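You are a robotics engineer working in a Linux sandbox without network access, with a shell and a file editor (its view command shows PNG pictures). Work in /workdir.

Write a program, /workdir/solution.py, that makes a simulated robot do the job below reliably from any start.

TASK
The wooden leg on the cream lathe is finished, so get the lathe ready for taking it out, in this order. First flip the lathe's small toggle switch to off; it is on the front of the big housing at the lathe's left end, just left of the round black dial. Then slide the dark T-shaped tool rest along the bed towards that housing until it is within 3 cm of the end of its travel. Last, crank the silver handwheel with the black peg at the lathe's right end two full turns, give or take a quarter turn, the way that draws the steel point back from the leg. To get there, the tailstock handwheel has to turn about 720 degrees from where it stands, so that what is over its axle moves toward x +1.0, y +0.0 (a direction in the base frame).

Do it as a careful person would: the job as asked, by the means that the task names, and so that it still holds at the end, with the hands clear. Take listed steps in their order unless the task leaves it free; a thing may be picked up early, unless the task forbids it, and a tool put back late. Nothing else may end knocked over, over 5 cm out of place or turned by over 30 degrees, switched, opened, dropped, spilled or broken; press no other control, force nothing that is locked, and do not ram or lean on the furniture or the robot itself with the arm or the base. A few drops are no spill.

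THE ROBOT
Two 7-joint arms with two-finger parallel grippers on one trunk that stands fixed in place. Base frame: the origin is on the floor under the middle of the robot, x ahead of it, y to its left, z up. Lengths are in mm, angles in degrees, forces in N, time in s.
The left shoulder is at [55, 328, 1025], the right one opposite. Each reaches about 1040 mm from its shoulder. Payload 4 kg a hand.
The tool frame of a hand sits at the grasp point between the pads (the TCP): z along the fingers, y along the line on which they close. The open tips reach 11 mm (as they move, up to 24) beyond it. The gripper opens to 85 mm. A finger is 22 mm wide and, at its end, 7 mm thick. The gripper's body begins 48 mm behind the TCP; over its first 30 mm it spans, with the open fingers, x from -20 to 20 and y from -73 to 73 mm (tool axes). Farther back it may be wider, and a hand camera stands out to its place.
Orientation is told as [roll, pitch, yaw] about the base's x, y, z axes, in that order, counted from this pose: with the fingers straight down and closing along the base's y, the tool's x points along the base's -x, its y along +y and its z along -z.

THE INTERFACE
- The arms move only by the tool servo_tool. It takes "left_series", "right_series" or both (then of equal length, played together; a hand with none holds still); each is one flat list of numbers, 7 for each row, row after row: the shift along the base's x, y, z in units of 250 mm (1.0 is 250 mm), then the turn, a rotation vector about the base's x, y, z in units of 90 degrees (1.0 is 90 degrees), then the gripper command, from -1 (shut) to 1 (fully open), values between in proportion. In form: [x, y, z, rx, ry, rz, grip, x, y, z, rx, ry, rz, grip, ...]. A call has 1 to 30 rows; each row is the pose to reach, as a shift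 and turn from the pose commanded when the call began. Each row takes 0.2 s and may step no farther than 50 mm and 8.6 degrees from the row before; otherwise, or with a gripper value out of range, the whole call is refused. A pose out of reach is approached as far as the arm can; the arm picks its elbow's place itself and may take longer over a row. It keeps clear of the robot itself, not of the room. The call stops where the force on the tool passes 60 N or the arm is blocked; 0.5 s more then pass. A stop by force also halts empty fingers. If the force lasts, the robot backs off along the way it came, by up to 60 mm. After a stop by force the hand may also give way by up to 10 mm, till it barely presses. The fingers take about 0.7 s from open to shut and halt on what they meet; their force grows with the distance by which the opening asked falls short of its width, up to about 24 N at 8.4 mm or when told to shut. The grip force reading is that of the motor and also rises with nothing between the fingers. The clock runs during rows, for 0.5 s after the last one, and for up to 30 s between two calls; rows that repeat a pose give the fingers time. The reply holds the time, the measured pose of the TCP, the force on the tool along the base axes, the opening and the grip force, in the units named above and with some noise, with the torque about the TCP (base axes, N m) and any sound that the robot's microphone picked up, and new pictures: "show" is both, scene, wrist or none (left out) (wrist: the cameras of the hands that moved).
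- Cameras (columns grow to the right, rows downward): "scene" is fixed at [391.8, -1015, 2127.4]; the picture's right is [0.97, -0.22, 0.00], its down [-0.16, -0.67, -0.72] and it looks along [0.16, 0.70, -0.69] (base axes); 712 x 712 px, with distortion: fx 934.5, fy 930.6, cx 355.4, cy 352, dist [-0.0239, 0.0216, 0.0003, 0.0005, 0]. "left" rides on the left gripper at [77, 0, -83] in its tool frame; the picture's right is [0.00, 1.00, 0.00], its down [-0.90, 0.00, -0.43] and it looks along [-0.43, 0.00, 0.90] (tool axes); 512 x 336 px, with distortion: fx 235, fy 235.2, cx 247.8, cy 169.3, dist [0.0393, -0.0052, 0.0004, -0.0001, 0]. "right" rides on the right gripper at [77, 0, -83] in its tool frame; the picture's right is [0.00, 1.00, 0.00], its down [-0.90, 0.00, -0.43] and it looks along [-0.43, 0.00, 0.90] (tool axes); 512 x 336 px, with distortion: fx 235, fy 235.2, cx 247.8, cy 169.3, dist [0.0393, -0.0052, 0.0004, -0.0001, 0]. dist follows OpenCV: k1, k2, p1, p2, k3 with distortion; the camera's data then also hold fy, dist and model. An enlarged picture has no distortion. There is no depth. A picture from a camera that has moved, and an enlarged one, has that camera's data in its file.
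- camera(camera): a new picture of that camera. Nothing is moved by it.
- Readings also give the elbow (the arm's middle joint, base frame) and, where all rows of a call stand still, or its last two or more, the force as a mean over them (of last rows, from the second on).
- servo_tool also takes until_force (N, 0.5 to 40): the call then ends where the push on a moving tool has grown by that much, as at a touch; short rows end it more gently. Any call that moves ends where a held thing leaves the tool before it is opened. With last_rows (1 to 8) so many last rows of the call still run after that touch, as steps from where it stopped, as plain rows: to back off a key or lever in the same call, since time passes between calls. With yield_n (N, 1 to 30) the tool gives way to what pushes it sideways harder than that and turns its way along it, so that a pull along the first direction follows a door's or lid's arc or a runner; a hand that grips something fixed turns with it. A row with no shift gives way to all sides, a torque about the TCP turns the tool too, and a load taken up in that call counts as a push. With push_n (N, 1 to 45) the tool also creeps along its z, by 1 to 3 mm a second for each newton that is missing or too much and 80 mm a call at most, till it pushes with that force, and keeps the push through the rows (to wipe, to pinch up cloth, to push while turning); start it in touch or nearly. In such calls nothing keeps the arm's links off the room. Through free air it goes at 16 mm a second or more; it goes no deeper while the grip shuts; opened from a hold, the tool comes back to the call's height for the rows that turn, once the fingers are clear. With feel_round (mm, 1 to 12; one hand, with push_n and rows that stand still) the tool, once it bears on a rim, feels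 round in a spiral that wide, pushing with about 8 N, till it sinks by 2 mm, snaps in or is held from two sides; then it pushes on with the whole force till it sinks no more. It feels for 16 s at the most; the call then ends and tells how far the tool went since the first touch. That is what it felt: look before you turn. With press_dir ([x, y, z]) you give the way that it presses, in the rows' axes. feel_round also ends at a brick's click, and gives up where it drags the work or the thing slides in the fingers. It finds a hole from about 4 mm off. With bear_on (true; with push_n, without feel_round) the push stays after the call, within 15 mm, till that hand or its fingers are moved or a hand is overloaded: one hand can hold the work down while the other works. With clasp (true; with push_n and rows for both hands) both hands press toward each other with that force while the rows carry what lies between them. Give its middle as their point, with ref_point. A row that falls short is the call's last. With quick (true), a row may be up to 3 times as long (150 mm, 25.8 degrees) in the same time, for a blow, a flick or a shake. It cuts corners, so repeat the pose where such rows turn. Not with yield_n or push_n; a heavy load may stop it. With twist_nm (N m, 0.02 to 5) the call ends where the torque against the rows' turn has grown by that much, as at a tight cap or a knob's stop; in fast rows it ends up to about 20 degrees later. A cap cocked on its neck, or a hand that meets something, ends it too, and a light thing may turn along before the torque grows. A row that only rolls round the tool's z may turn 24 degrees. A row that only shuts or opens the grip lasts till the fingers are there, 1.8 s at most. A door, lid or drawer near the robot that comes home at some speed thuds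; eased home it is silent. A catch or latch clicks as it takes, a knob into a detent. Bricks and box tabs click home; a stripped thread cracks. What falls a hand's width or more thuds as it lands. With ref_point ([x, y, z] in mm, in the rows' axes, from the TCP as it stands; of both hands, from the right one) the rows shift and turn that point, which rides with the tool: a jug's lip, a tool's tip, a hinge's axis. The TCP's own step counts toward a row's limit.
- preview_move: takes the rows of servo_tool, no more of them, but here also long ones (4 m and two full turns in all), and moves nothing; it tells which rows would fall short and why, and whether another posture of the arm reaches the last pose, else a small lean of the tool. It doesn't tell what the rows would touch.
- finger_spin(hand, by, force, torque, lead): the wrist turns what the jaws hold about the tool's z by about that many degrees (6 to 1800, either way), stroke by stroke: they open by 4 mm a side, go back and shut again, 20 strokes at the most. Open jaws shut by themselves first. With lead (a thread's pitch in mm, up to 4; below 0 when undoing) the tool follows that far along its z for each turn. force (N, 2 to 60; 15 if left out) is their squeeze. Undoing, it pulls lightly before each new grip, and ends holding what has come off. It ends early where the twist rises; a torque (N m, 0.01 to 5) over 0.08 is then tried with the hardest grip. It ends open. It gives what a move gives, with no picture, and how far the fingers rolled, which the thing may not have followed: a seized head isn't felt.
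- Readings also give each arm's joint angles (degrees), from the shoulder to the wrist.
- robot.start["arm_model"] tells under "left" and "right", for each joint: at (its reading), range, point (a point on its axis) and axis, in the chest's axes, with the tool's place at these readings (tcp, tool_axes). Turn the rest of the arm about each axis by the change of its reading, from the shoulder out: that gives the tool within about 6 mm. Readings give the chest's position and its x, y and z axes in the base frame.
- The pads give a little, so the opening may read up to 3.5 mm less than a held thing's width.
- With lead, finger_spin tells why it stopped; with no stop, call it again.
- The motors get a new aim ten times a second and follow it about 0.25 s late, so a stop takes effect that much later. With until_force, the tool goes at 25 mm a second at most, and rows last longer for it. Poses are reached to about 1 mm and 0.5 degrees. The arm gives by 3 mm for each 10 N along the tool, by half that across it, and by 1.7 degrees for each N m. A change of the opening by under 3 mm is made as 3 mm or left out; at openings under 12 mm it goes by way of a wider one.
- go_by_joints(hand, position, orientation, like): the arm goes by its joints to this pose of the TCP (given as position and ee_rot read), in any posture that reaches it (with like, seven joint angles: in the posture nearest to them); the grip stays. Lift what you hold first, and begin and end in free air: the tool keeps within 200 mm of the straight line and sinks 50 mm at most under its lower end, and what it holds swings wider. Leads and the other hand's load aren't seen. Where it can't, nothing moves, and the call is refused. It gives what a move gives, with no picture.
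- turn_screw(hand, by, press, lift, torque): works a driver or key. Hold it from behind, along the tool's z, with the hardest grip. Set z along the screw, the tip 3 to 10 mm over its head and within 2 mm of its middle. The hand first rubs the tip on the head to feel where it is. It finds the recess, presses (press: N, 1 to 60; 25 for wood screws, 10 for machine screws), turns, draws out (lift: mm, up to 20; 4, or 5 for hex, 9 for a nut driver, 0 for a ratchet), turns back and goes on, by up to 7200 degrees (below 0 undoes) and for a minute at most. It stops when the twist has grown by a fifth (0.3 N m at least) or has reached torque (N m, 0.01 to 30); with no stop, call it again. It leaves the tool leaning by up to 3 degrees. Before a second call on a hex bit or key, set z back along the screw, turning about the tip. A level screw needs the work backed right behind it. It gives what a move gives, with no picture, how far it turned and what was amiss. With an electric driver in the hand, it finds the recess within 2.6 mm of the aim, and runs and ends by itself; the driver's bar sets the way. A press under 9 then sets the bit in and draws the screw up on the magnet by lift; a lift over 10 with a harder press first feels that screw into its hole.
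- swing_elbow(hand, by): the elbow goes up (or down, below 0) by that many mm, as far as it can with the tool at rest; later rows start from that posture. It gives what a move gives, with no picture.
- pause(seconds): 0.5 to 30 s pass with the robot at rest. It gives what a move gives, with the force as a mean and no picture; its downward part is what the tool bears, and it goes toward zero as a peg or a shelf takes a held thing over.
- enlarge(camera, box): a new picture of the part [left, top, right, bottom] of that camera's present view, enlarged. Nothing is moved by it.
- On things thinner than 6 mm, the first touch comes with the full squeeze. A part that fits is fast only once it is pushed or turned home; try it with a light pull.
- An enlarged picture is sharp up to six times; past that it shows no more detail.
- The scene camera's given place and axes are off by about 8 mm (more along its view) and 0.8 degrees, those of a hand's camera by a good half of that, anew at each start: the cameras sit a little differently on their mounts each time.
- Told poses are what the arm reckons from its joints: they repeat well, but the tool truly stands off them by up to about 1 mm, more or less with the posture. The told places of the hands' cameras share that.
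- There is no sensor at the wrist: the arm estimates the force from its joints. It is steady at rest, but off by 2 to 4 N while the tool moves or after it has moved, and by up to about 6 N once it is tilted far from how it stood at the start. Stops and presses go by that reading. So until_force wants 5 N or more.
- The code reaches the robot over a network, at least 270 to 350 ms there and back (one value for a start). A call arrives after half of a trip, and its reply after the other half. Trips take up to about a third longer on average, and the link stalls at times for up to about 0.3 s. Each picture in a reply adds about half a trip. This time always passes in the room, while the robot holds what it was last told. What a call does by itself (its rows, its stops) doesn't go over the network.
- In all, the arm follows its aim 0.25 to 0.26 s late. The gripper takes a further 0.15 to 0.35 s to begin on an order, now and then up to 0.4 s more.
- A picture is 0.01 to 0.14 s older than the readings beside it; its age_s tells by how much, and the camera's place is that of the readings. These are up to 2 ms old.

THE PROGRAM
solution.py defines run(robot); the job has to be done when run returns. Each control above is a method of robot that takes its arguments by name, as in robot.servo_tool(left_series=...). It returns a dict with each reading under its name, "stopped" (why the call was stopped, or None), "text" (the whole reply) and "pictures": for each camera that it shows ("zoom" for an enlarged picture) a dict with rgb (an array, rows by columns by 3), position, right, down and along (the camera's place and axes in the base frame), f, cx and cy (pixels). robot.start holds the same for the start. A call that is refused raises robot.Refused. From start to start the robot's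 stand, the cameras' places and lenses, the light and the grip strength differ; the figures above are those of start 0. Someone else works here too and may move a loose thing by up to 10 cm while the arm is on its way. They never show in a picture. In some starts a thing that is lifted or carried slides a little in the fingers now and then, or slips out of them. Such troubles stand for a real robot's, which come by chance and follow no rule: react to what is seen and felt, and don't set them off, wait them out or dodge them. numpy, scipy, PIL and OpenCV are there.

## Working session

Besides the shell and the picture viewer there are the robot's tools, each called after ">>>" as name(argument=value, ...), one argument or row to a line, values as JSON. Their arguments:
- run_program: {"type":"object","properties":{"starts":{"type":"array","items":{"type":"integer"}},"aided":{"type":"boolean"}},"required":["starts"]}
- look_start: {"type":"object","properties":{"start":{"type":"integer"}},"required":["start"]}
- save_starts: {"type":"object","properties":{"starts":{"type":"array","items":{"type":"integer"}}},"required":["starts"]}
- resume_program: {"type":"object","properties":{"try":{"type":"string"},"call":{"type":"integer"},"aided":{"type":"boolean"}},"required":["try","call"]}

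Start 0 reads:
time: 0.0
left_position: [373.4, 336.1, 1129.7]
left_ee_rot: [0.0, 0.0, 0.0]
left_wrist_force: [0.0, 0.0, 0.0]
left_moment: [0.0, 0.0, 0.0]
left_width: 85.3
left_gripper_force: 0.0
left_joint angles: [-109.0, -20.5, -77.5, 89.8, -20.1, 94.5, -149.3]
left_elbow: [100.1, 181.9, 1417.0]
right_position: [373.6, -335.6, 1129.0]
right_ee_rot: [0.0, 0.0, 0.0]
right_wrist_force: [0.0, 0.0, 0.0]
right_moment: [0.0, 0.0, 0.0]
right_width: 85.3
right_gripper_force: 0.1
right_joint angles: [104.6, -28.0, 69.9, 92.9, 26.4, 96.7, 146.2]
right_elbow: [118.1, -513.9, 1398.9]
chest position: [-0.2, 0.1, 1024.8]
chest axes: [[1.0, 0.0, 0.0], [0.0, 1.0, 0.0], [0.0, 0.0, 1.0]]
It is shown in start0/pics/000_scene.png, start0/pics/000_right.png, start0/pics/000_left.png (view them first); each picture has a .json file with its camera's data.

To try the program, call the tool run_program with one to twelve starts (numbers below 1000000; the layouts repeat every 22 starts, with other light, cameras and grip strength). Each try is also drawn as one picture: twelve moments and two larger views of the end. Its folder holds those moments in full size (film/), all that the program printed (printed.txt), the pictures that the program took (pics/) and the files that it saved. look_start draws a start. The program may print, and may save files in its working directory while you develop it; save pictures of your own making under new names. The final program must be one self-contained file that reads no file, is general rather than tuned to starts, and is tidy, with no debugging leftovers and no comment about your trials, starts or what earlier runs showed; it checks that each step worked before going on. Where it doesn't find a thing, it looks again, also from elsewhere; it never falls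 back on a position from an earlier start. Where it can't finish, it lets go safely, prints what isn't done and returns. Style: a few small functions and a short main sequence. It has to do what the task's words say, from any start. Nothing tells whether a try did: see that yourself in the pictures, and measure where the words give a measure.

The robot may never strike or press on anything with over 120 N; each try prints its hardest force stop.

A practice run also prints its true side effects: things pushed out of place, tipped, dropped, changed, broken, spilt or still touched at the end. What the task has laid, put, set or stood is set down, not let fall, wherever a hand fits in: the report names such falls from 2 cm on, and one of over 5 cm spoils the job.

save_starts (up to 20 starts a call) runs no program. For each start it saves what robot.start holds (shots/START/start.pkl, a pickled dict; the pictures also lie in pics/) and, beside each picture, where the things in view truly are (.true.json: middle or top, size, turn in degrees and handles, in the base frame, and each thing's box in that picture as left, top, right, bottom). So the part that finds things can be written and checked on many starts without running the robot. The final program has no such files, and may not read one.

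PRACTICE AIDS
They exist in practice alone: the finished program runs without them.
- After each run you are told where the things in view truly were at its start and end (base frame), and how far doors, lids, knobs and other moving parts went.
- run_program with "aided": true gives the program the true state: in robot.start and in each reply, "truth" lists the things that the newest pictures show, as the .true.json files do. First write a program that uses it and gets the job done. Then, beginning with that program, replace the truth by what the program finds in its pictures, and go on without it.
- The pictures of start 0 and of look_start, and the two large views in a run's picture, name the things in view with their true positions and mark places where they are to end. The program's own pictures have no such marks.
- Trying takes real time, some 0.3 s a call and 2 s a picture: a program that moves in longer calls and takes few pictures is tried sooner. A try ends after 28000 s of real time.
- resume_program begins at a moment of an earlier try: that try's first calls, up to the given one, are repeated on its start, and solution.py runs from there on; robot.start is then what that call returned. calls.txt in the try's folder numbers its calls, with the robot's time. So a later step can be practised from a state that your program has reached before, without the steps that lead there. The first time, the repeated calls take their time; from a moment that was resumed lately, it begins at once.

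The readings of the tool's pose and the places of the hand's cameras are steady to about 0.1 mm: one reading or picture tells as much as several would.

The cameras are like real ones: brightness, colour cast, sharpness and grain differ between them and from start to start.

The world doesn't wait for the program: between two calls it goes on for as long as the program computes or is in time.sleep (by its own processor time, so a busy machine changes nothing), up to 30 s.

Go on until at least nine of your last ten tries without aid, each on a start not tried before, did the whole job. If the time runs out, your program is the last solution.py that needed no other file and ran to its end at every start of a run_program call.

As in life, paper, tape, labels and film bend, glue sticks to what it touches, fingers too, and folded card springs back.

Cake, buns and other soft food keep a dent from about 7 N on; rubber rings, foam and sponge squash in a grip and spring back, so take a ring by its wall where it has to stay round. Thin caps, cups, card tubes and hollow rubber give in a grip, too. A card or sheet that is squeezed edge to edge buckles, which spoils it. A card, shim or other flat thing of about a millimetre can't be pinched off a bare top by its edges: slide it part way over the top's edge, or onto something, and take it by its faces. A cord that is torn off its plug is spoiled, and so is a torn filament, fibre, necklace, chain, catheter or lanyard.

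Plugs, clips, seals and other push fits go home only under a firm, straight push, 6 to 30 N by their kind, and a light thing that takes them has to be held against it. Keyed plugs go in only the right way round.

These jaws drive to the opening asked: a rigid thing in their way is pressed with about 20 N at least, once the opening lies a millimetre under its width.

```bash
cd /workdir; ls -laR . | head -50; cat start0/pics/*.json
```

```text
.:
total 16
drwxr-xr-x  4 agent agent 4096 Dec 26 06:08 .
drwxr-xr-x 22 root  root  4096 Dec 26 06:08 ..
drwxr-xr-x  2 agent agent 4096 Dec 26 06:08 pics
drwxr-xr-x  3 agent agent 4096 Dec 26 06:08 start0

./pics:
total 8
drwxr-xr-x 2 agent agent 4096 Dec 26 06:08 .
drwxr-xr-x 4 agent agent 4096 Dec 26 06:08 ..

./start0:
total 12
drwxr-xr-x 3 agent agent 4096 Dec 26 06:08 .
drwxr-xr-x 4 agent agent 4096 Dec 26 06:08 ..
drwxr-xr-x 2 agent agent 4096 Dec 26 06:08 pics

./start0/pics:
total 1024
drwxr-xr-x 2 agent agent   4096 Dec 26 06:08 .
drwxr-xr-x 3 agent agent   4096 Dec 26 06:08 ..
-rw-r--r-- 1 agent agent    273 Jan  1  1970 000_left.json
-rw-r--r-- 1 agent agent 214832 Jan  1  1970 000_left.png
-rw-r--r-- 1 agent agent    274 Jan  1  1970 000_right.json
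-rw-r--r-- 1 agent agent 198815 Jan  1  1970 000_right.png
-rw-r--r-- 1 agent agent    276 Jan  1  1970 000_scene.json
-rw-r--r-- 1 agent agent 608314 Jan  1  1970 000_scene.png
{"position": [296.5, 335.6, 1212.4], "right": [0.0016, 1.0, -0.0008], "down": [0.9029, -0.001, 0.4297], "along": [0.4297, -0.0014, -0.9029], "f": 235.0, "cx": 247.8, "cy": 169.3, "fy": 235.2, "dist": [0.0393, -0.0052, 0.0004, -0.0001, 0], "model": "radial", "age_s": 0.026}{"position": [297.0, -335.2, 1212.5], "right": [0.0011, 1.0, -0.0005], "down": [0.9032, -0.0008, 0.4293], "along": [0.4293, -0.001, -0.9032], "f": 235.0, "cx": 247.8, "cy": 169.3, "fy": 235.2, "dist": [0.0393, -0.0052, 0.0004, -0.0001, 0], "model": "radial", "age_s": 0.027}{"position": [391.8, -1015.0, 2127.4], "right": [0.9744, -0.2247, 0.0], "down": [-0.1554, -0.6738, -0.7224], "along": [0.1624, 0.7039, -0.6915], "f": 934.5, "cx": 355.4, "cy": 352.0, "fy": 930.6, "dist": [-0.0239, 0.0216, 0.0003, 0.0005, 0], "model": "radial", "age_s": 0.107}
```

View /workdir/start0/pics/000_scene.png

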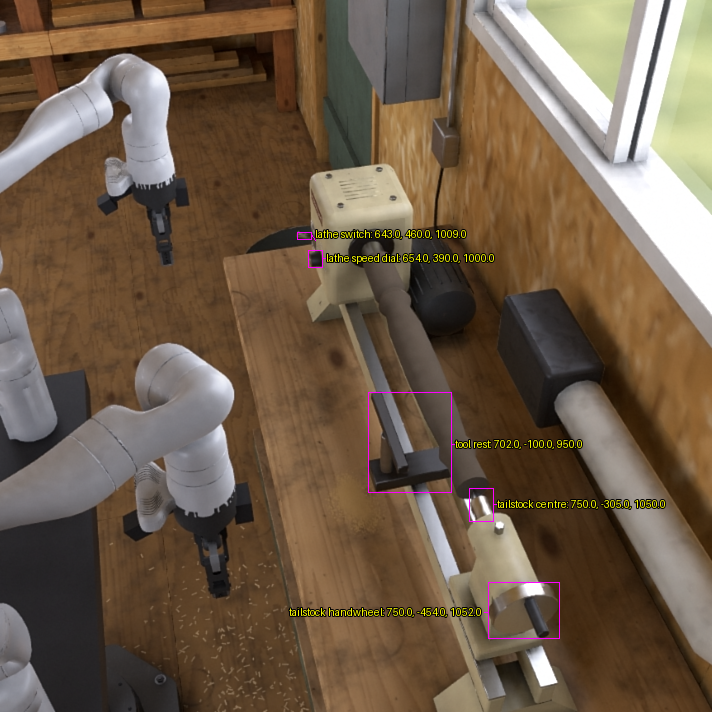

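View /workdir/start0/pics/000_right.png

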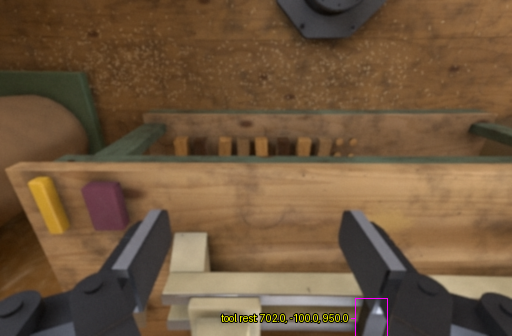

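View /workdir/start0/pics/000_left.png

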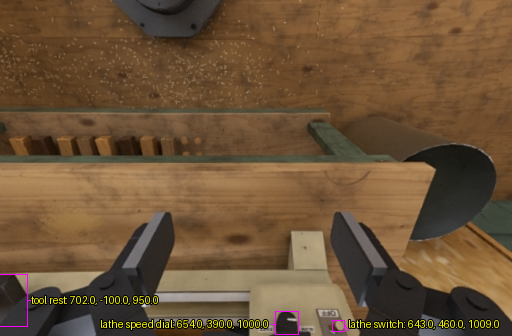

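>>> save_starts(
  starts=[0,1,2,3,4,5,6,7,8,9,10,11,12,13,14,15,16,17,18,19],
)

```text
shots/0: start.pkl, pics/000_scene.true.json, pics/000_right.true.json, pics/000_left.true.json
shots/1: start.pkl, pics/000_scene.true.json, pics/000_right.true.json, pics/000_left.true.json
shots/2: start.pkl, pics/000_scene.true.json, pics/000_right.true.json, pics/000_left.true.json
shots/3: start.pkl, pics/000_scene.true.json, pics/000_right.true.json, pics/000_left.true.json
shots/4: start.pkl, pics/000_scene.true.json, pics/000_right.true.json, pics/000_left.true.json
shots/5: start.pkl, pics/000_scene.true.json, pics/000_right.true.json, pics/000_left.true.json
shots/6: start.pkl, pics/000_scene.true.json, pics/000_right.true.json, pics/000_left.true.json
shots/7: start.pkl, pics/000_scene.true.json, pics/000_right.true.json, pics/000_left.true.json
shots/8: start.pkl, pics/000_scene.true.json, pics/000_right.true.json, pics/000_left.true.json
shots/9: start.pkl, pics/000_scene.true.json, pics/000_right.true.json, pics/000_left.true.json
shots/10: start.pkl, pics/000_scene.true.json, pics/000_right.true.json, pics/000_left.true.json
shots/11: start.pkl, pics/000_scene.true.json, pics/000_right.true.json, pics/000_left.true.json
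shots/12: start.pkl, pics/000_scene.true.json, pics/000_right.true.json, pics/000_left.true.json
shots/13: start.pkl, pics/000_scene.true.json, pics/000_right.true.json, pics/000_left.true.json
shots/14: start.pkl, pics/000_scene.true.json, pics/000_right.true.json, pics/000_left.true.json
shots/15: start.pkl, pics/000_scene.true.json, pics/000_right.true.json, pics/000_left.true.json
shots/16: start.pkl, pics/000_scene.true.json, pics/000_right.true.json, pics/000_left.true.json
shots/17: start.pkl, pics/000_scene.true.json, pics/000_right.true.json, pics/000_left.true.json
shots/18: start.pkl, pics/000_scene.true.json, pics/000_right.true.json, pics/000_left.true.json
shots/19: start.pkl, pics/000_scene.true.json, pics/000_right.true.json, pics/000_left.true.json
```

>>> look_start(
  start=1,
)

```text
time: 0.0
left_position: [266.7, 600.1, 1129.2]
left_ee_rot: [-0.1, 0.0, -0.1]
left_wrist_force: [0.0, 0.0, 0.0]
left_moment: [0.0, 0.0, 0.0]
left_width: 85.1
left_gripper_force: 0.0
left_joint angles: [-83.7, 5.3, -34.3, 86.7, 3.0, 89.0, -130.4]
left_elbow: [56.9, 366.0, 1444.0]
right_position: [374.3, -335.5, 1129.3]
right_ee_rot: [0.0, -0.1, -0.1]
right_wrist_force: [0.0, 0.0, 0.0]
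right_moment: [0.0, 0.0, 0.0]
right_width: 85.1
right_gripper_force: 0.1
right_joint angles: [104.3, -27.6, 70.1, 92.8, 26.1, 96.5, 146.6]
right_elbow: [116.2, -512.1, 1400.1]
chest position: [-0.1, -0.1, 1024.6]
chest axes: [[1.0, 0.0, 0.0], [0.0, 1.0, 0.0], [0.0, 0.0, 1.0]]
pictures: runs/002_start1/pics/000_scene.png, runs/002_start1/pics/000_right.png, runs/002_start1/pics/000_left.png
```

>>> save_starts(
  starts=[20,21,22,23],
)

```text
shots/20: start.pkl, pics/000_scene.true.json, pics/000_right.true.json, pics/000_left.true.json
shots/21: start.pkl, pics/000_scene.true.json, pics/000_right.true.json, pics/000_left.true.json
shots/22: start.pkl, pics/000_scene.true.json, pics/000_right.true.json, pics/000_left.true.json
shots/23: start.pkl, pics/000_scene.true.json, pics/000_right.true.json, pics/000_left.true.json
```

```bash
cd /workdir; ls shots/0 shots/0/pics; cat shots/0/pics/*.true.json; python3 -c "
import pickle
d=pickle.load(open('shots/0/start.pkl','rb'))
for k,v in d.items():
    if k=='pictures':
        for c,p in v.items(): print(c,{a:(b.shape if hasattr(b,'shape') else b) for a,b in p.items()})
    else: print(k,':',v)
"; nproc; free -g; python3 -c "import cv2,scipy,numpy,sys;print(cv2.__version__,scipy.__version__,numpy.__version__,sys.version)"; pip list 2>/dev/null
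```

```text
shots/0:
pics
start.pkl

shots/0/pics:
000_left.json
000_left.png
000_left.true.json
000_right.json
000_right.png
000_right.true.json
000_scene.json
000_scene.png
000_scene.true.json
{"time_s": 0.0, "things": [{"name": "lathe switch", "centre": [643.0, 460.0, 1009.0], "handles": [[637.0, 460.0, 1011.0]], "moves": "turns", "axis": [0.0, 1.0, 0.0], "pivot": [661.0, 460.0, 1000.0], "now": 50.0, "shut_open": [0.0, 50.0], "box": [332, 320, 344, 331]}, {"name": "tool rest", "centre": [702.0, -100.0, 950.0], "handles": [[665.0, -100.0, 980.0]], "moves": "slides", "axis": [0.0, 1.0, 0.0], "now": 0.0, "shut_open": [0.0, 300.0], "box": [-21, 274, 27, 326]}, {"name": "tailstock handwheel", "centre": [750.0, -454.0, 1052.0], "handles": [[750.0, -490.0, 1082.0]], "moves": "turns", "axis": [0.0, -1.0, 0.0], "pivot": [750.0, -450.0, 1050.0], "now": -0.0, "shut_open": [-1080.0, 60.0]}, {"name": "lathe speed dial", "centre": [654.0, 390.0, 1000.0], "handles": [[651.0, 390.0, 1000.0]], "moves": "turns", "axis": [1.0, 0.0, 0.0], "pivot": [665.0, 390.0, 1000.0], "now": 0.0, "shut_open": [0.0, 180.0], "box": [275, 311, 298, 334]}, {"name": "tailstock centre", "centre": [750.0, -305.0, 1050.0], "moves": "slides", "axis": [0.0, 1.0, 0.0], "now": -0.0, "shut_open": [-9.0, 0.0]}]}{"time_s": 0.0, "things": [{"name": "lathe switch", "centre": [643.0, 460.0, 1009.0], "handles": [[637.0, 460.0, 1011.0]], "moves": "turns", "axis": [0.0, 1.0, 0.0], "pivot": [661.0, 460.0, 1000.0], "now": 50.0, "shut_open": [0.0, 50.0]}, {"name": "tool rest", "centre": [702.0, -100.0, 950.0], "handles": [[665.0, -100.0, 980.0]], "moves": "slides", "axis": [0.0, 1.0, 0.0], "now": 0.0, "shut_open": [0.0, 300.0], "box": [355, 298, 387, 341]}, {"name": "tailstock handwheel", "centre": [750.0, -454.0, 1052.0],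 "handles": [[750.0, -490.0, 1082.0]], "moves": "turns", "axis": [0.0, -1.0, 0.0], "pivot": [750.0, -450.0, 1050.0], "now": -0.0, "shut_open": [-1080.0, 60.0]}, {"name": "lathe speed dial", "centre": [654.0, 390.0, 1000.0], "handles": [[651.0, 390.0, 1000.0]], "moves": "turns", "axis": [1.0, 0.0, 0.0], "pivot": [665.0, 390.0, 1000.0], "now": 0.0, "shut_open": [0.0, 180.0]}, {"name": "tailstock centre", "centre": [750.0, -305.0, 1050.0], "moves": "slides", "axis": [0.0, 1.0, 0.0], "now": -0.0, "shut_open": [-9.0, 0.0]}]}{"time_s": 0.0, "things": [{"name": "lathe switch", "centre": [643.0, 460.0, 1009.0], "handles": [[637.0, 460.0, 1011.0]], "moves": "turns", "axis": [0.0, 1.0, 0.0], "pivot": [661.0, 460.0, 1000.0], "now": 50.0, "shut_open": [0.0, 50.0], "box": [297, 232, 311, 239]}, {"name": "tool rest", "centre": [702.0, -100.0, 950.0], "handles": [[665.0, -100.0, 980.0]], "moves": "slides", "axis": [0.0, 1.0, 0.0], "now": 0.0, "shut_open": [0.0, 300.0], "box": [368, 392, 451, 492]}, {"name": "tailstock handwheel", "centre": [750.0, -454.0, 1052.0], "handles": [[750.0, -490.0, 1082.0]], "moves": "turns", "axis": [0.0, -1.0, 0.0], "pivot": [750.0, -450.0, 1050.0], "now": -0.0, "shut_open": [-1080.0, 60.0], "box": [488, 582, 559, 638]}, {"name": "lathe speed dial", "centre": [654.0, 390.0, 1000.0], "handles": [[651.0, 390.0, 1000.0]], "moves": "turns", "axis": [1.0, 0.0, 0.0], "pivot": [665.0, 390.0, 1000.0], "now": 0.0, "shut_open": [0.0, 180.0], "box": [308, 250, 322, 267]}, {"name": "tailstock centre", "centre": [750.0, -305.0, 1050.0], "moves": "slides", "axis": [0.0, 1.0, 0.0], "now": -0.0, "shut_open": [-9.0, 0.0], "box": [469, 488, 493, 521]}]}stopped : None
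text : time: 0.0
left_position: [373.4, 336.1, 1129.7]
left_ee_rot: [0.0, 0.0, 0.0]
left_wrist_force: [0.0, 0.0, 0.0]
left_moment: [0.0, 0.0, 0.0]
left_width: 85.3
left_gripper_force: 0.0
left_joint angles: [-109.0, -20.5, -77.5, 89.8, -20.1, 94.5, -149.3]
left_elbow: [100.1, 181.9, 1417.0]
right_position: [373.6, -335.6, 1129.0]
right_ee_rot: [0.0, 0.0, 0.0]
right_wrist_force: [0.0, 0.0, 0.0]
right_moment: [0.0, 0.0, 0.0]
right_width: 85.3
right_gripper_force: 0.1
right_joint angles: [104.6, -28.0, 69.9, 92.9, 26.4, 96.7, 146.2]
right_elbow: [118.1, -513.9, 1398.9]
chest position: [-0.2, 0.1, 1024.8]
chest axes: [[1.0, 0.0, 0.0], [0.0, 1.0, 0.0], [0.0, 0.0, 1.0]]
time : 0.0
left_position : [373.4, 336.1, 1129.7]
left_ee_rot : [0.0, 0.0, 0.0]
left_wrist_force : [0.0, 0.0, 0.0]
left_moment : [0.0, 0.0, 0.0]
left_width : 85.3
left_gripper_force : 0.0
left_joint angles : [-109.0, -20.5, -77.5, 89.8, -20.1, 94.5, -149.3]
left_elbow : [100.1, 181.9, 1417.0]
right_position : [373.6, -335.6, 1129.0]
right_ee_rot : [0.0, 0.0, 0.0]
right_wrist_force : [0.0, 0.0, 0.0]
right_moment : [0.0, 0.0, 0.0]
right_width : 85.3
right_gripper_force : 0.1
right_joint angles : [104.6, -28.0, 69.9, 92.9, 26.4, 96.7, 146.2]
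right_elbow : [118.1, -513.9, 1398.9]
chest position : [-0.2, 0.1, 1024.8]
chest axes : [[1.0, 0.0, 0.0], [0.0, 1.0, 0.0], [0.0, 0.0, 1.0]]
scene {'position': (3,), 'right': (3,), 'down': (3,), 'along': (3,), 'f': 934.5, 'cx': 355.4, 'cy': 352.0, 'fy': 930.6, 'dist': (5,), 'model': 'radial', 'age_s': 0.107, 'rgb': (712, 712, 3)}
right {'position': (3,), 'right': (3,), 'down': (3,), 'along': (3,), 'f': 235.0, 'cx': 247.8, 'cy': 169.3, 'fy': 235.2, 'dist': (5,), 'model': 'radial', 'age_s': 0.027, 'rgb': (336, 512, 3)}
left {'position': (3,), 'right': (3,), 'down': (3,), 'along': (3,), 'f': 235.0, 'cx': 247.8, 'cy': 169.3, 'fy': 235.2, 'dist': (5,), 'model': 'radial', 'age_s': 0.026, 'rgb': (336, 512, 3)}
arm_model : {'left': {'at': [-109.03, -20.54, -77.53, 89.84, -20.11, 94.48, -149.3], 'range': [[-175.0, 175.0], [-126.0, 126.0], [-175.0, 175.0], [2.0, 145.0], [-175.0, 175.0], [-117.0, 117.0], [-175.0, 175.0]], 'point': [[60.0, 330.0, -128.4], [54.9, 328.2, 0.0], [73.0, 256.4, 197.0], [100.2, 181.6, 391.8], [282.1, 282.5, 406.0], [373.1, 336.3, 414.3], [373.2, 336.1, 246.8]], 'axis': [[0.0, 0.0, -1.0], [-0.9453, -0.3261, 0.0], [0.1144, -0.3316, 0.9364], [-0.5024, 0.7939, 0.3425], [0.8574, 0.5087, 0.0784], [-0.5102, 0.86, -0.0003], [0.0004, -0.0001, -1.0]], 'slides': [False, False, False, False, False, False, False], 'tcp': [373.3, 336.1, 104.8], 'tool_axes': [[-1.0, 0.0003, -0.0004], [0.0003, 1.0, -0.0001], [0.0004, -0.0001, -1.0]]}, 'right': {'at': [104.56, -28.03, 69.89, 92.9, 26.39, 96.72, 146.24], 'range': [[-175.0, 175.0], [-126.0, 126.0], [-175.0, 175.0], [2.0, 145.0], [-175.0, 175.0], [-117.0, 117.0], [-175.0, 175.0]], 'point': [[60.0, -330.0, -128.4], [65.2, -328.6, 0.0], [96.2, -422.7, 185.7], [117.6, -513.9, 374.2], [286.3, -394.2, 401.4], [373.6, -335.6, 413.7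], [373.5, -335.5, 246.3]], 'axis': [[0.0, 0.0, 1.0], [-0.9679, -0.2515, 0.0], [-0.1182, 0.4549, -0.8827], [-0.5412, 0.7158, 0.4413], [-0.8255, -0.5522, -0.1168], [-0.556, 0.8312, -0.0001], [0.0001, 0.0002, 1.0]], 'slides': [False, False, False, False, False, False, False], 'tcp': [373.5, -335.5, 104.2], 'tool_axes': [[-1.0, -0.0003, 0.0001], [-0.0003, 1.0, -0.0002], [-0.0001, -0.0002, -1.0]]}}
2
               total        used        free      shared  buff/cache   available
Mem:               3           0           3           0           0           3
Swap:              0           0           0
4.12.0 1.16.1 2.3.5 3.13.15 (main, Aug  5 2026, 12:25:43) [GCC 15.3.0]
```

```bash
cd /workdir; python3 -c "
import pickle,json
import numpy as np
np.set_printoptions(suppress=True,precision=2,linewidth=200)
for s in range(24):
    d=pickle.load(open(f'shots/{s}/start.pkl','rb'))
    t=json.load(open(f'shots/{s}/pics/000_scene.true.json'))['things']
    p=d['pictures']['scene']
    print(s,'L',d['left_position'],'R',d['right_position'],'cam',p['position'],p['along'],p['f'],p['rgb'].shape, d['chest position'])
    for x in t: print('    ',x['name'],x['centre'],x.get('handles'),x.get('pivot'),x['axis'],x['now'],x['shut_open'],x.get('box'))
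"
python3 -c "
from PIL import Image
for k in range(2):
    W=Image.new('RGB',(4*475,3*475))
    for i in range(12):
        W.paste(Image.open(f'/workdir/shots/{k*12+i}/pics/000_scene.png').resize((475,475)),((i%4)*475,(i//4)*475))
    W.save(f'/workdir/pics/sheet{k}.png')
"
```

```text
0 L [373.4, 336.1, 1129.7] R [373.6, -335.6, 1129.0] cam [  391.8 -1015.   2127.4] [ 0.16  0.7  -0.69] 934.5 (712, 712, 3) [-0.2, 0.1, 1024.8]
     lathe switch [643.0, 460.0, 1009.0] [[637.0, 460.0, 1011.0]] [661.0, 460.0, 1000.0] [0.0, 1.0, 0.0] 50.0 [0.0, 50.0] [297, 232, 311, 239]
     tool rest [702.0, -100.0, 950.0] [[665.0, -100.0, 980.0]] None [0.0, 1.0, 0.0] 0.0 [0.0, 300.0] [368, 392, 451, 492]
     tailstock handwheel [750.0, -454.0, 1052.0] [[750.0, -490.0, 1082.0]] [750.0, -450.0, 1050.0] [0.0, -1.0, 0.0] -0.0 [-1080.0, 60.0] [488, 582, 559, 638]
     lathe speed dial [654.0, 390.0, 1000.0] [[651.0, 390.0, 1000.0]] [665.0, 390.0, 1000.0] [1.0, 0.0, 0.0] 0.0 [0.0, 180.0] [308, 250, 322, 267]
     tailstock centre [750.0, -305.0, 1050.0] None None [0.0, 1.0, 0.0] -0.0 [-9.0, 0.0] [469, 488, 493, 521]
1 L [266.7, 600.1, 1129.2] R [374.3, -335.5, 1129.3] cam [   1.5  614.4 1928.4] [ 0.57 -0.47 -0.68] 638.5 (712, 712, 3) [-0.1, -0.1, 1024.6]
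     lathe switch [643.0, 560.0, 1009.0] [[637.0, 560.0, 1011.0]] [661.0, 560.0, 1000.0] [0.0, 1.0, 0.0] 50.0 [0.0, 50.0] [117, 541, 129, 553]
     tool rest [702.0, 0.0, 950.0] [[665.0, 0.0, 980.0]] None [0.0, 1.0, 0.0] 0.0 [0.0, 300.0] [332, 349, 411, 422]
     tailstock handwheel [750.0, -354.0, 1052.0] [[750.0, -390.0, 1082.0]] [750.0, -350.0, 1050.0] [0.0, -1.0, 0.0] -0.0 [-1080.0, 60.0] [453, 253, 491, 297]
     tailstock centre [750.0, -205.0, 1050.0] None None [0.0, 1.0, 0.0] -0.0 [-9.0, 0.0] [410, 294, 434, 313]Traceback (most recent call last):
  File "<string>", line 10, in <module>
    for x in t: print('    ',x['name'],x['centre'],x.get('handles'),x.get('pivot'),x['axis'],x['now'],x['shut_open'],x.get('box'))
                                                                                   ~^^^^^^^^
KeyError: 'axis'
```

View /workdir/pics/sheet0.png

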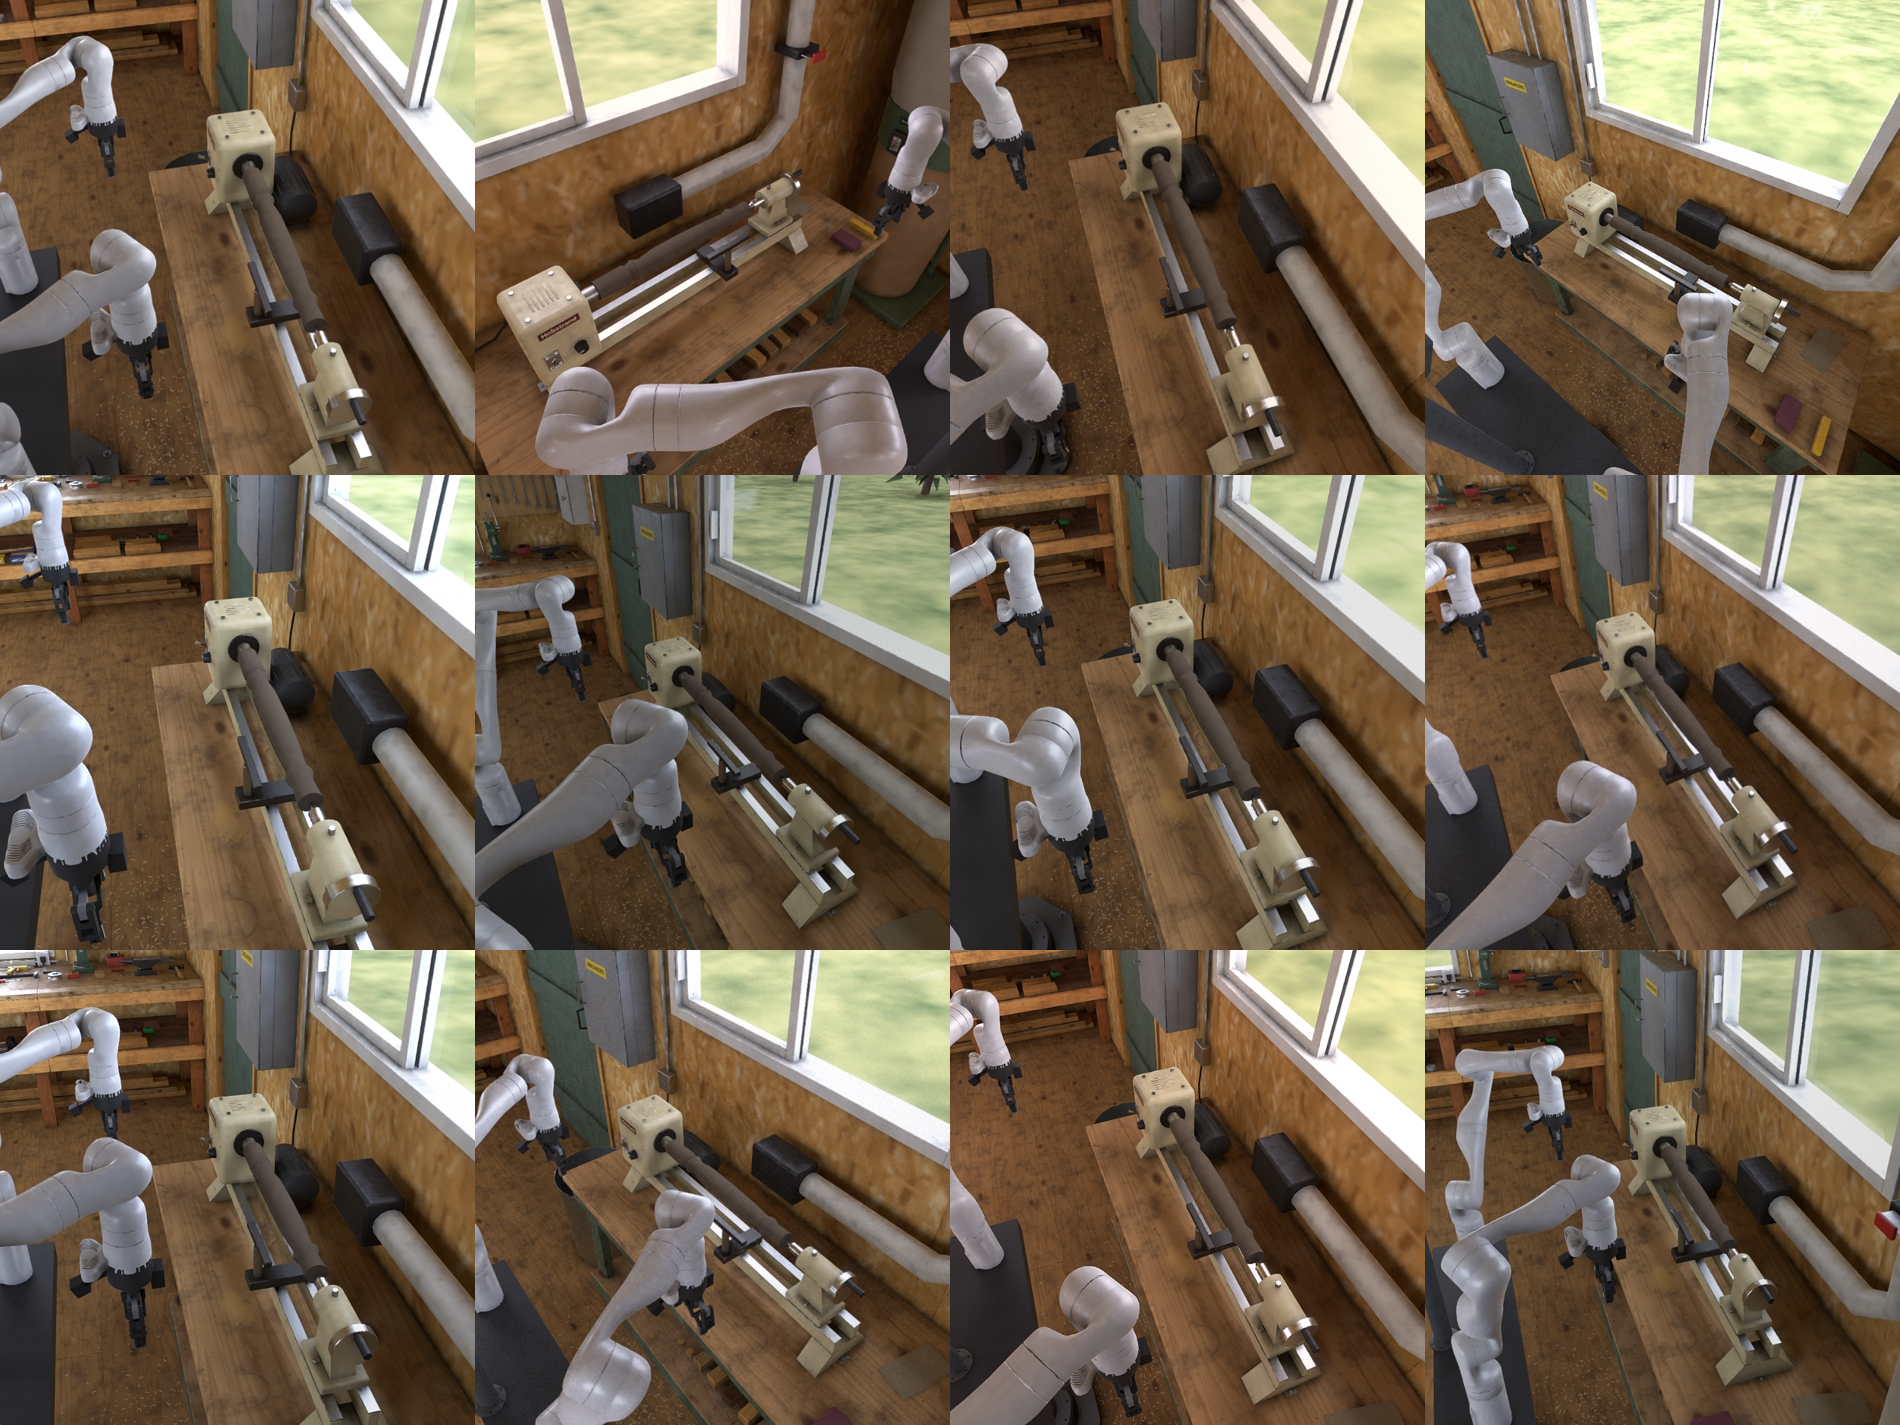

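View /workdir/pics/sheet1.png

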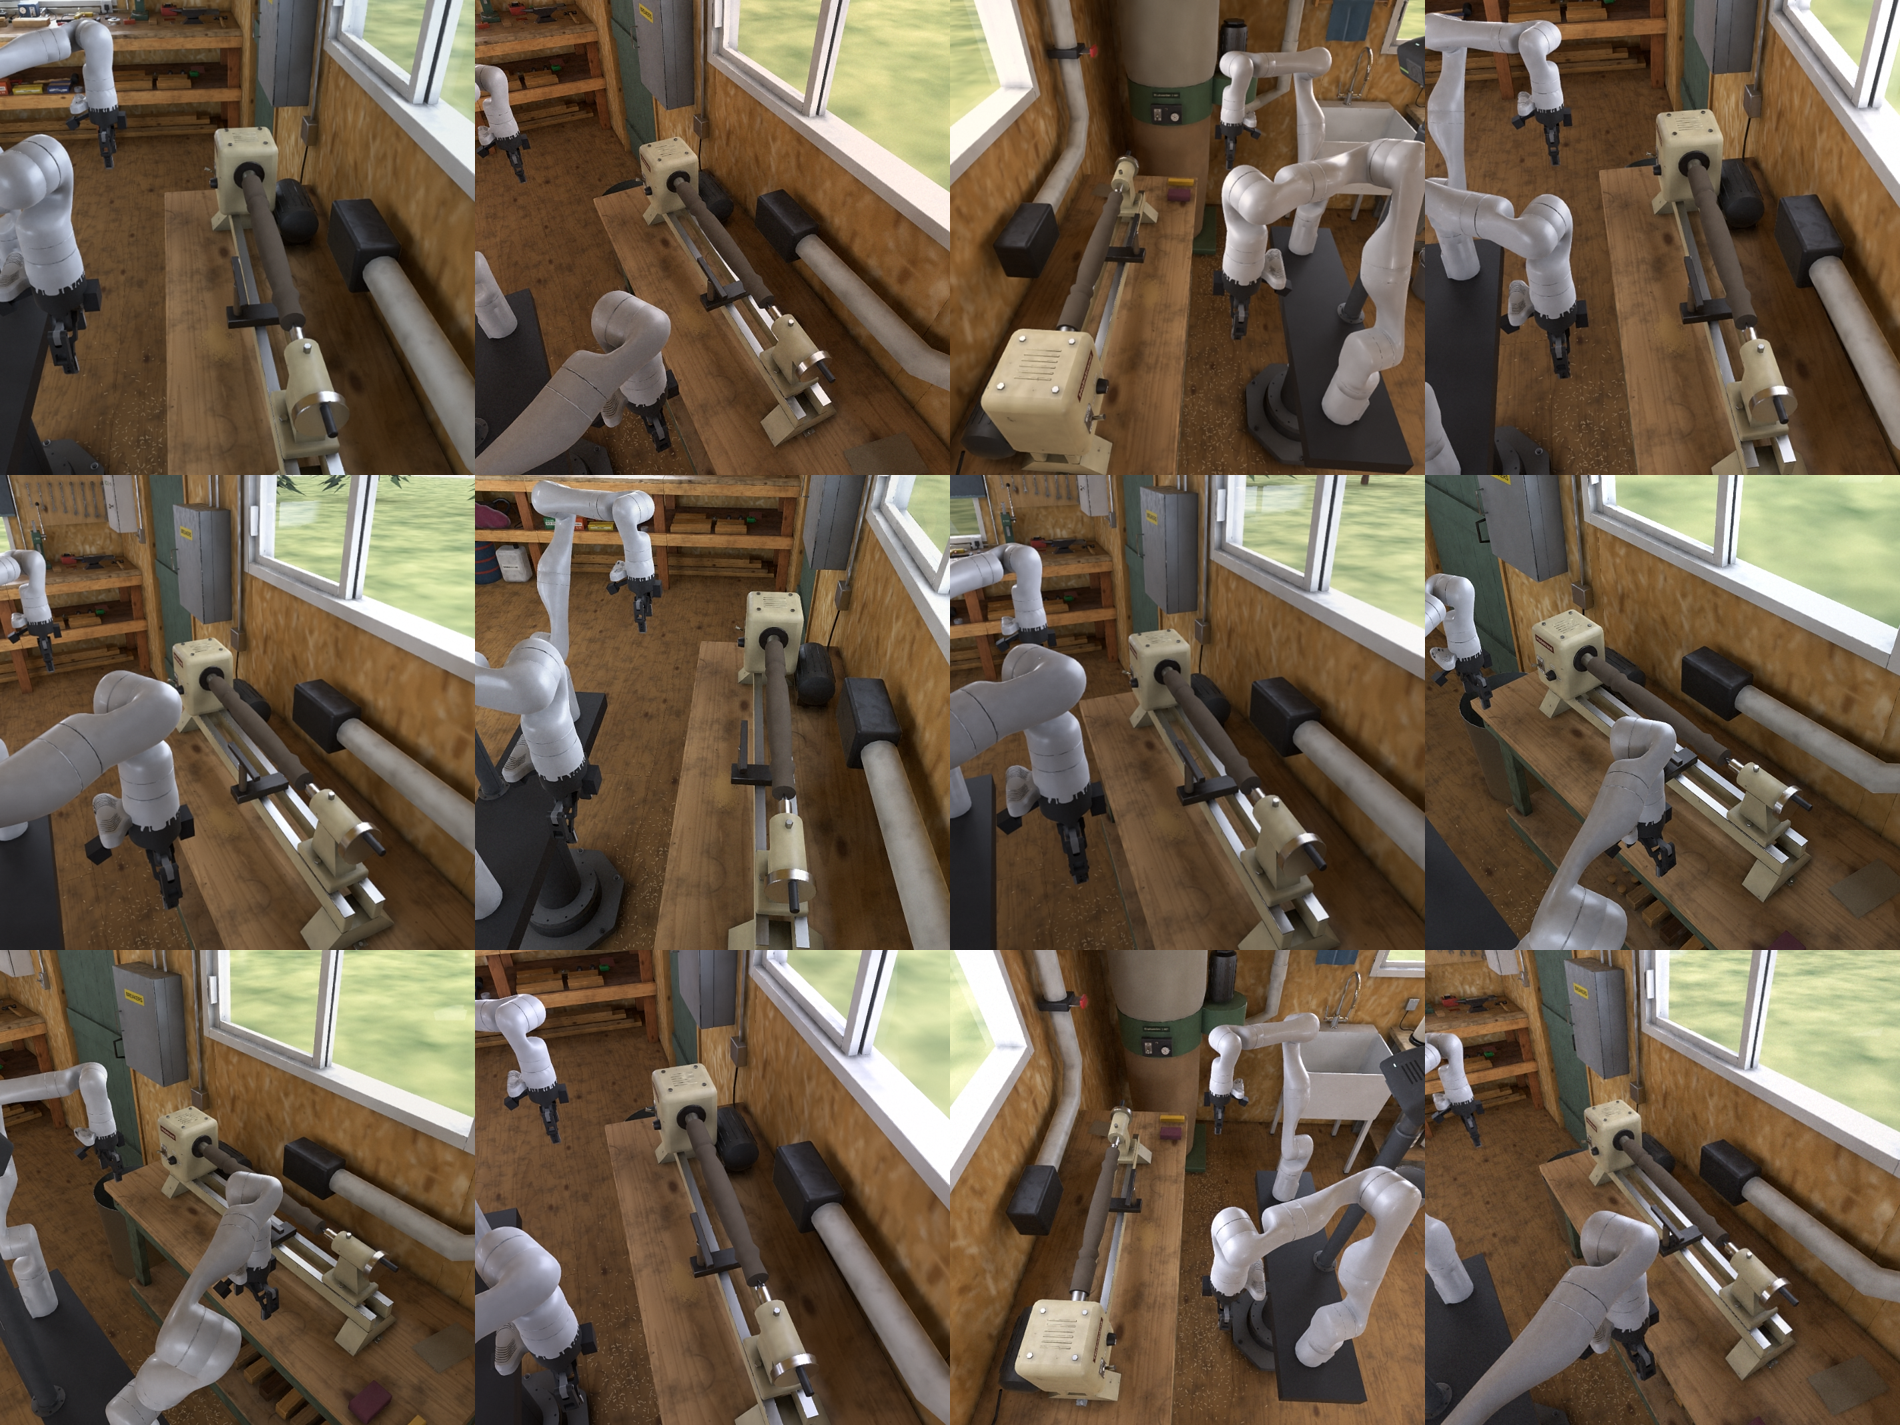

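```bash
cd /workdir; python3 -c "
import pickle,json
import numpy as np
np.set_printoptions(suppress=True,precision=2,linewidth=200)
for s in range(24):
    d=pickle.load(open(f'shots/{s}/start.pkl','rb'))
    t={}
    for c in ['scene','left','right']:
        for x in json.load(open(f'shots/{s}/pics/000_{c}.true.json'))['things']: t[x['name']]=x
    p=d['pictures']['scene']
    print(s,'L',np.round(d['left_position']),'R',np.round(d['right_position']),d['left_ee_rot'],d['right_ee_rot'],'chest', d['chest position'], 'f',d['pictures']['left']['f'],d['pictures']['right']['f'])
    g=lambda n,k: t.get(n,{}).get(k)
    print('    sw',g('lathe switch','pivot'),g('lathe switch','axis'),g('lathe switch','now'),'rest',g('tool rest','handles'),g('tool rest','now'),'wheel',g('tailstock handwheel','pivot'),g('tailstock handwheel','handles'),g('tailstock handwheel','now'),[n for n in t if 'lathe' not in n and 'tail' not in n and 'rest' not in n])
"
```

```text
0 L [ 373.  336. 1130.] R [ 374. -336. 1129.] [0.0, 0.0, 0.0] [0.0, 0.0, 0.0] chest [-0.2, 0.1, 1024.8] f 235.0 235.0
    sw [661.0, 460.0, 1000.0] [0.0, 1.0, 0.0] 50.0 rest [[665.0, -100.0, 980.0]] 0.0 wheel [750.0, -450.0, 1050.0] [[750.0, -490.0, 1082.0]] -0.0 []
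1 L [ 267.  600. 1129.] R [ 374. -336. 1129.] [-0.1, 0.0, -0.1] [0.0, -0.1, -0.1] chest [-0.1, -0.1, 1024.6] f 235.0 235.0
    sw [661.0, 560.0, 1000.0] [0.0, 1.0, 0.0] 50.0 rest [[665.0, 0.0, 980.0]] 0.0 wheel [750.0, -350.0, 1050.0] [[750.0, -390.0, 1082.0]] -0.0 ['abrasive block']
2 L [ 374.  335. 1129.] R [ 373. -336. 1129.] [-0.1, -0.1, 0.0] [0.0, 0.0, -0.1] chest [0.0, 0.1, 1024.8] f 235.0 235.0
    sw [661.0, 510.0, 1000.0] [0.0, 1.0, 0.0] 50.0 rest [[665.0, -50.0, 980.0]] 0.0 wheel [750.0, -400.0, 1050.0] [[750.0, -440.0, 1082.0]] -0.0 ['abrasive block']
3 L [ 374.  336. 1129.] R [ 374. -336. 1130.] [0.0, -0.1, 0.1] [0.0, 0.0, 0.0] chest [-0.0, -0.0, 1024.8] f 235.0 235.0
    sw [661.0, 460.0, 1000.0] [0.0, 1.0, 0.0] 50.0 rest [[665.0, -100.0, 980.0]] 0.0 wheel [750.0, -450.0, 1050.0] [[750.0, -490.0, 1082.0]] -0.0 []
4 L [ 277.  600. 1129.] R [ 374. -335. 1129.] [0.0, 0.0, 0.0] [0.0, -0.1, -0.1] chest [-0.0, -0.2, 1024.8] f 235.0 235.0
    sw [661.0, 560.0, 1000.0] [0.0, 1.0, 0.0] 50.0 rest [[665.0, 0.0, 980.0]] 0.0 wheel [750.0, -350.0, 1050.0] [[750.0, -390.0, 1082.0]] -0.0 ['abrasive block']
5 L [ 373.  336. 1129.] R [ 374. -335. 1130.] [0.1, 0.1, 0.0] [0.0, 0.0, -0.1] chest [-0.1, -0.1, 1024.8] f 235.0 235.0
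    sw [661.0, 510.0, 1000.0] [0.0, 1.0, 0.0] 50.0 rest [[665.0, -50.0, 980.0]] 0.0 wheel [750.0, -400.0, 1050.0] [[750.0, -440.0, 1082.0]] -0.0 ['abrasive block']
6 L [ 374.  335. 1129.] R [ 373. -336. 1129.] [0.0, -0.1, -0.1] [0.1, 0.0, 0.0] chest [0.1, -0.0, 1024.7] f 235.0 235.0
    sw [661.0, 460.0, 1000.0] [0.0, 1.0, 0.0] 50.0 rest [[665.0, -100.0, 980.0]] 0.0 wheel [750.0, -450.0, 1050.0] [[750.0, -490.0, 1082.0]] -0.0 []
7 L [ 277.  600. 1129.] R [ 374. -335. 1129.] [-0.1, -0.1, 0.0] [0.0, 0.0, 0.0] chest [0.1, -0.0, 1024.8] f 235.0 235.0
    sw [661.0, 560.0, 1000.0] [0.0, 1.0, 0.0] 50.0 rest [[665.0, 0.0, 980.0]] 0.0 wheel [750.0, -350.0, 1050.0] [[750.0, -390.0, 1082.0]] -0.0 ['abrasive block']
8 L [ 374.  336. 1129.] R [ 374. -335. 1129.] [-0.1, 0.0, 0.0] [0.0, -0.1, 0.0] chest [0.2, -0.2, 1024.9] f 235.0 235.0
    sw [661.0, 510.0, 1000.0] [0.0, 1.0, 0.0] 50.0 rest [[665.0, -50.0, 980.0]] 0.0 wheel [750.0, -400.0, 1050.0] [[750.0, -440.0, 1082.0]] -0.0 ['abrasive block']
9 L [ 374.  336. 1130.] R [ 374. -336. 1129.] [0.0, -0.1, 0.1] [0.0, 0.0, -0.4] chest [0.0, 0.1, 1024.8] f 235.0 235.0
    sw [661.0, 460.0, 1000.0] [0.0, 1.0, 0.0] 50.0 rest [[665.0, -100.0, 980.0]] 0.0 wheel [750.0, -450.0, 1050.0] [[750.0, -490.0, 1082.0]] -0.0 []
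10 L [ 277.  600. 1130.] R [ 373. -335. 1130.] [0.0, 0.0, 0.0] [0.1, 0.0, 0.1] chest [-0.2, 0.2, 1024.8] f 235.0 235.0
    sw [661.0, 560.0, 1000.0] [0.0, 1.0, 0.0] 50.0 rest [[665.0, 0.0, 980.0]] 0.0 wheel [750.0, -350.0, 1050.0] [[750.0, -390.0, 1082.0]] -0.0 ['abrasive block']
11 L [ 373.  336. 1129.] R [ 374. -336. 1129.] [0.1, 0.1, 0.0] [0.0, 0.0, 0.0] chest [-0.2, 0.1, 1025.0] f 235.0 235.0
    sw [661.0, 510.0, 1000.0] [0.0, 1.0, 0.0] 50.0 rest [[665.0, -50.0, 980.0]] 0.0 wheel [750.0, -400.0, 1050.0] [[750.0, -440.0, 1082.0]] -0.0 ['abrasive block']
12 L [ 374.  335. 1129.] R [ 373. -336. 1129.] [-0.1, -0.1, -0.1] [0.1, 0.0, 0.0] chest [-0.0, -0.1, 1024.8] f 235.0 235.0
    sw [661.0, 460.0, 1000.0] [0.0, 1.0, 0.0] 50.0 rest [[665.0, -100.0, 980.0]] 0.0 wheel [750.0, -450.0, 1050.0] [[750.0, -490.0, 1082.0]] -0.0 []
13 L [ 266.  601. 1130.] R [ 374. -335. 1129.] [0.0, 0.0, 0.0] [0.0, 0.0, 0.0] chest [-0.0, -0.1, 1024.8] f 235.0 235.0
    sw [661.0, 560.0, 1000.0] [0.0, 1.0, 0.0] 50.0 rest [[665.0, 0.0, 980.0]] 0.0 wheel [750.0, -350.0, 1050.0] [[750.0, -390.0, 1082.0]] -0.0 ['abrasive block']
14 L [ 373.  336. 1129.] R [ 374. -335. 1129.] [0.0, 0.0, 0.0] [0.0, 0.0, 0.0] chest [0.2, -0.2, 1024.9] f 235.0 235.0
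    sw [661.0, 510.0, 1000.0] [0.0, 1.0, 0.0] 50.0 rest [[665.0, -50.0, 980.0]] 0.0 wheel [750.0, -400.0, 1050.0] [[750.0, -440.0, 1082.0]] -0.0 ['abrasive block']
15 L [ 374.  335. 1129.] R [ 374. -336. 1129.] [0.0, 0.0, 0.0] [0.1, 0.0, 0.0] chest [0.2, -0.0, 1024.9] f 235.0 235.0
    sw [661.0, 460.0, 1000.0] [0.0, 1.0, 0.0] 50.0 rest [[665.0, -100.0, 980.0]] 0.0 wheel [750.0, -450.0, 1050.0] [[750.0, -490.0, 1082.0]] -0.0 []
16 L [ 267.  604. 1130.] R [ 374. -336. 1129.] [0.0, 0.0, 0.0] [0.0, 0.0, 0.0] chest [0.0, 0.1, 1024.6] f 235.0 235.0
    sw [661.0, 560.0, 1000.0] [0.0, 1.0, 0.0] 50.0 rest [[665.0, 0.0, 980.0]] 0.0 wheel [750.0, -350.0, 1050.0] [[750.0, -390.0, 1082.0]] -0.0 ['abrasive block']
17 L [ 374.  335. 1129.] R [ 374. -335. 1129.] [0.0, 0.0, 0.0] [0.0, 0.0, 0.0] chest [0.1, 0.1, 1024.8] f 235.0 235.0
    sw [661.0, 510.0, 1000.0] [0.0, 1.0, 0.0] 50.0 rest [[665.0, -50.0, 980.0]] 0.0 wheel [750.0, -400.0, 1050.0] [[750.0, -440.0, 1082.0]] -0.0 ['abrasive block']
18 L [ 373.  335. 1129.] R [ 374. -336. 1130.] [0.0, 0.0, 0.1] [0.0, -0.1, 0.0] chest [-0.0, 0.0, 1024.9] f 235.0 235.0
    sw [661.0, 510.0, 1000.0] [0.0, 1.0, 0.0] 50.0 rest [[665.0, -50.0, 980.0]] 0.0 wheel [750.0, -400.0, 1050.0] [[750.0, -440.0, 1082.0]] -0.0 ['abrasive block']
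19 L [ 374.  336. 1129.] R [ 374. -335. 1129.] [0.0, 0.0, 0.0] [0.0, -0.1, 0.0] chest [0.1, 0.1, 1024.7] f 235.0 235.0
    sw [661.0, 510.0, 1000.0] [0.0, 1.0, 0.0] 50.0 rest [[665.0, -50.0, 980.0]] 0.0 wheel [750.0, -400.0, 1050.0] [[750.0, -440.0, 1082.0]] -0.0 ['abrasive block']
20 L [ 374.  336. 1129.] R [ 374. -335. 1130.] [0.0, -0.1, 0.1] [0.1, 0.0, 0.0] chest [0.1, 0.1, 1024.9] f 235.0 235.0
    sw [661.0, 510.0, 1000.0] [0.0, 1.0, 0.0] 50.0 rest [[665.0, -50.0, 980.0]] 0.0 wheel [750.0, -400.0, 1050.0] [[750.0, -440.0, 1082.0]] -0.0 ['abrasive block']
21 L [ 373.  336. 1129.] R [ 374. -336. 1130.] [0.2, 0.1, 0.0] [0.0, -0.1, 0.1] chest [-0.1, -0.1, 1024.9] f 235.0 235.0
    sw [661.0, 510.0, 1000.0] [0.0, 1.0, 0.0] 50.0 rest [[665.0, -50.0, 980.0]] 0.0 wheel [750.0, -400.0, 1050.0] [[750.0, -440.0, 1082.0]] -0.0 ['abrasive block']
22 L [ 374.  336. 1130.] R [ 374. -336. 1129.] [0.1, -0.1, 0.0] [0.0, -0.1, 0.0] chest [-0.0, 0.0, 1024.7] f 235.0 235.0
    sw [661.0, 460.0, 1000.0] [0.0, 1.0, 0.0] 50.0 rest [[665.0, -100.0, 980.0]] 0.0 wheel [750.0, -450.0, 1050.0] [[750.0, -490.0, 1082.0]] -0.0 []
23 L [ 277.  600. 1129.] R [ 374. -335. 1129.] [0.0, 0.0, 0.0] [0.0, -0.1, 0.0] chest [-0.0, 0.1, 1024.6] f 235.0 235.0
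    sw [661.0, 560.0, 1000.0] [0.0, 1.0, 0.0] 50.0 rest [[665.0, 0.0, 980.0]] 0.0 wheel [750.0, -350.0, 1050.0] [[750.0, -390.0, 1082.0]] -0.0 ['abrasive block']
```

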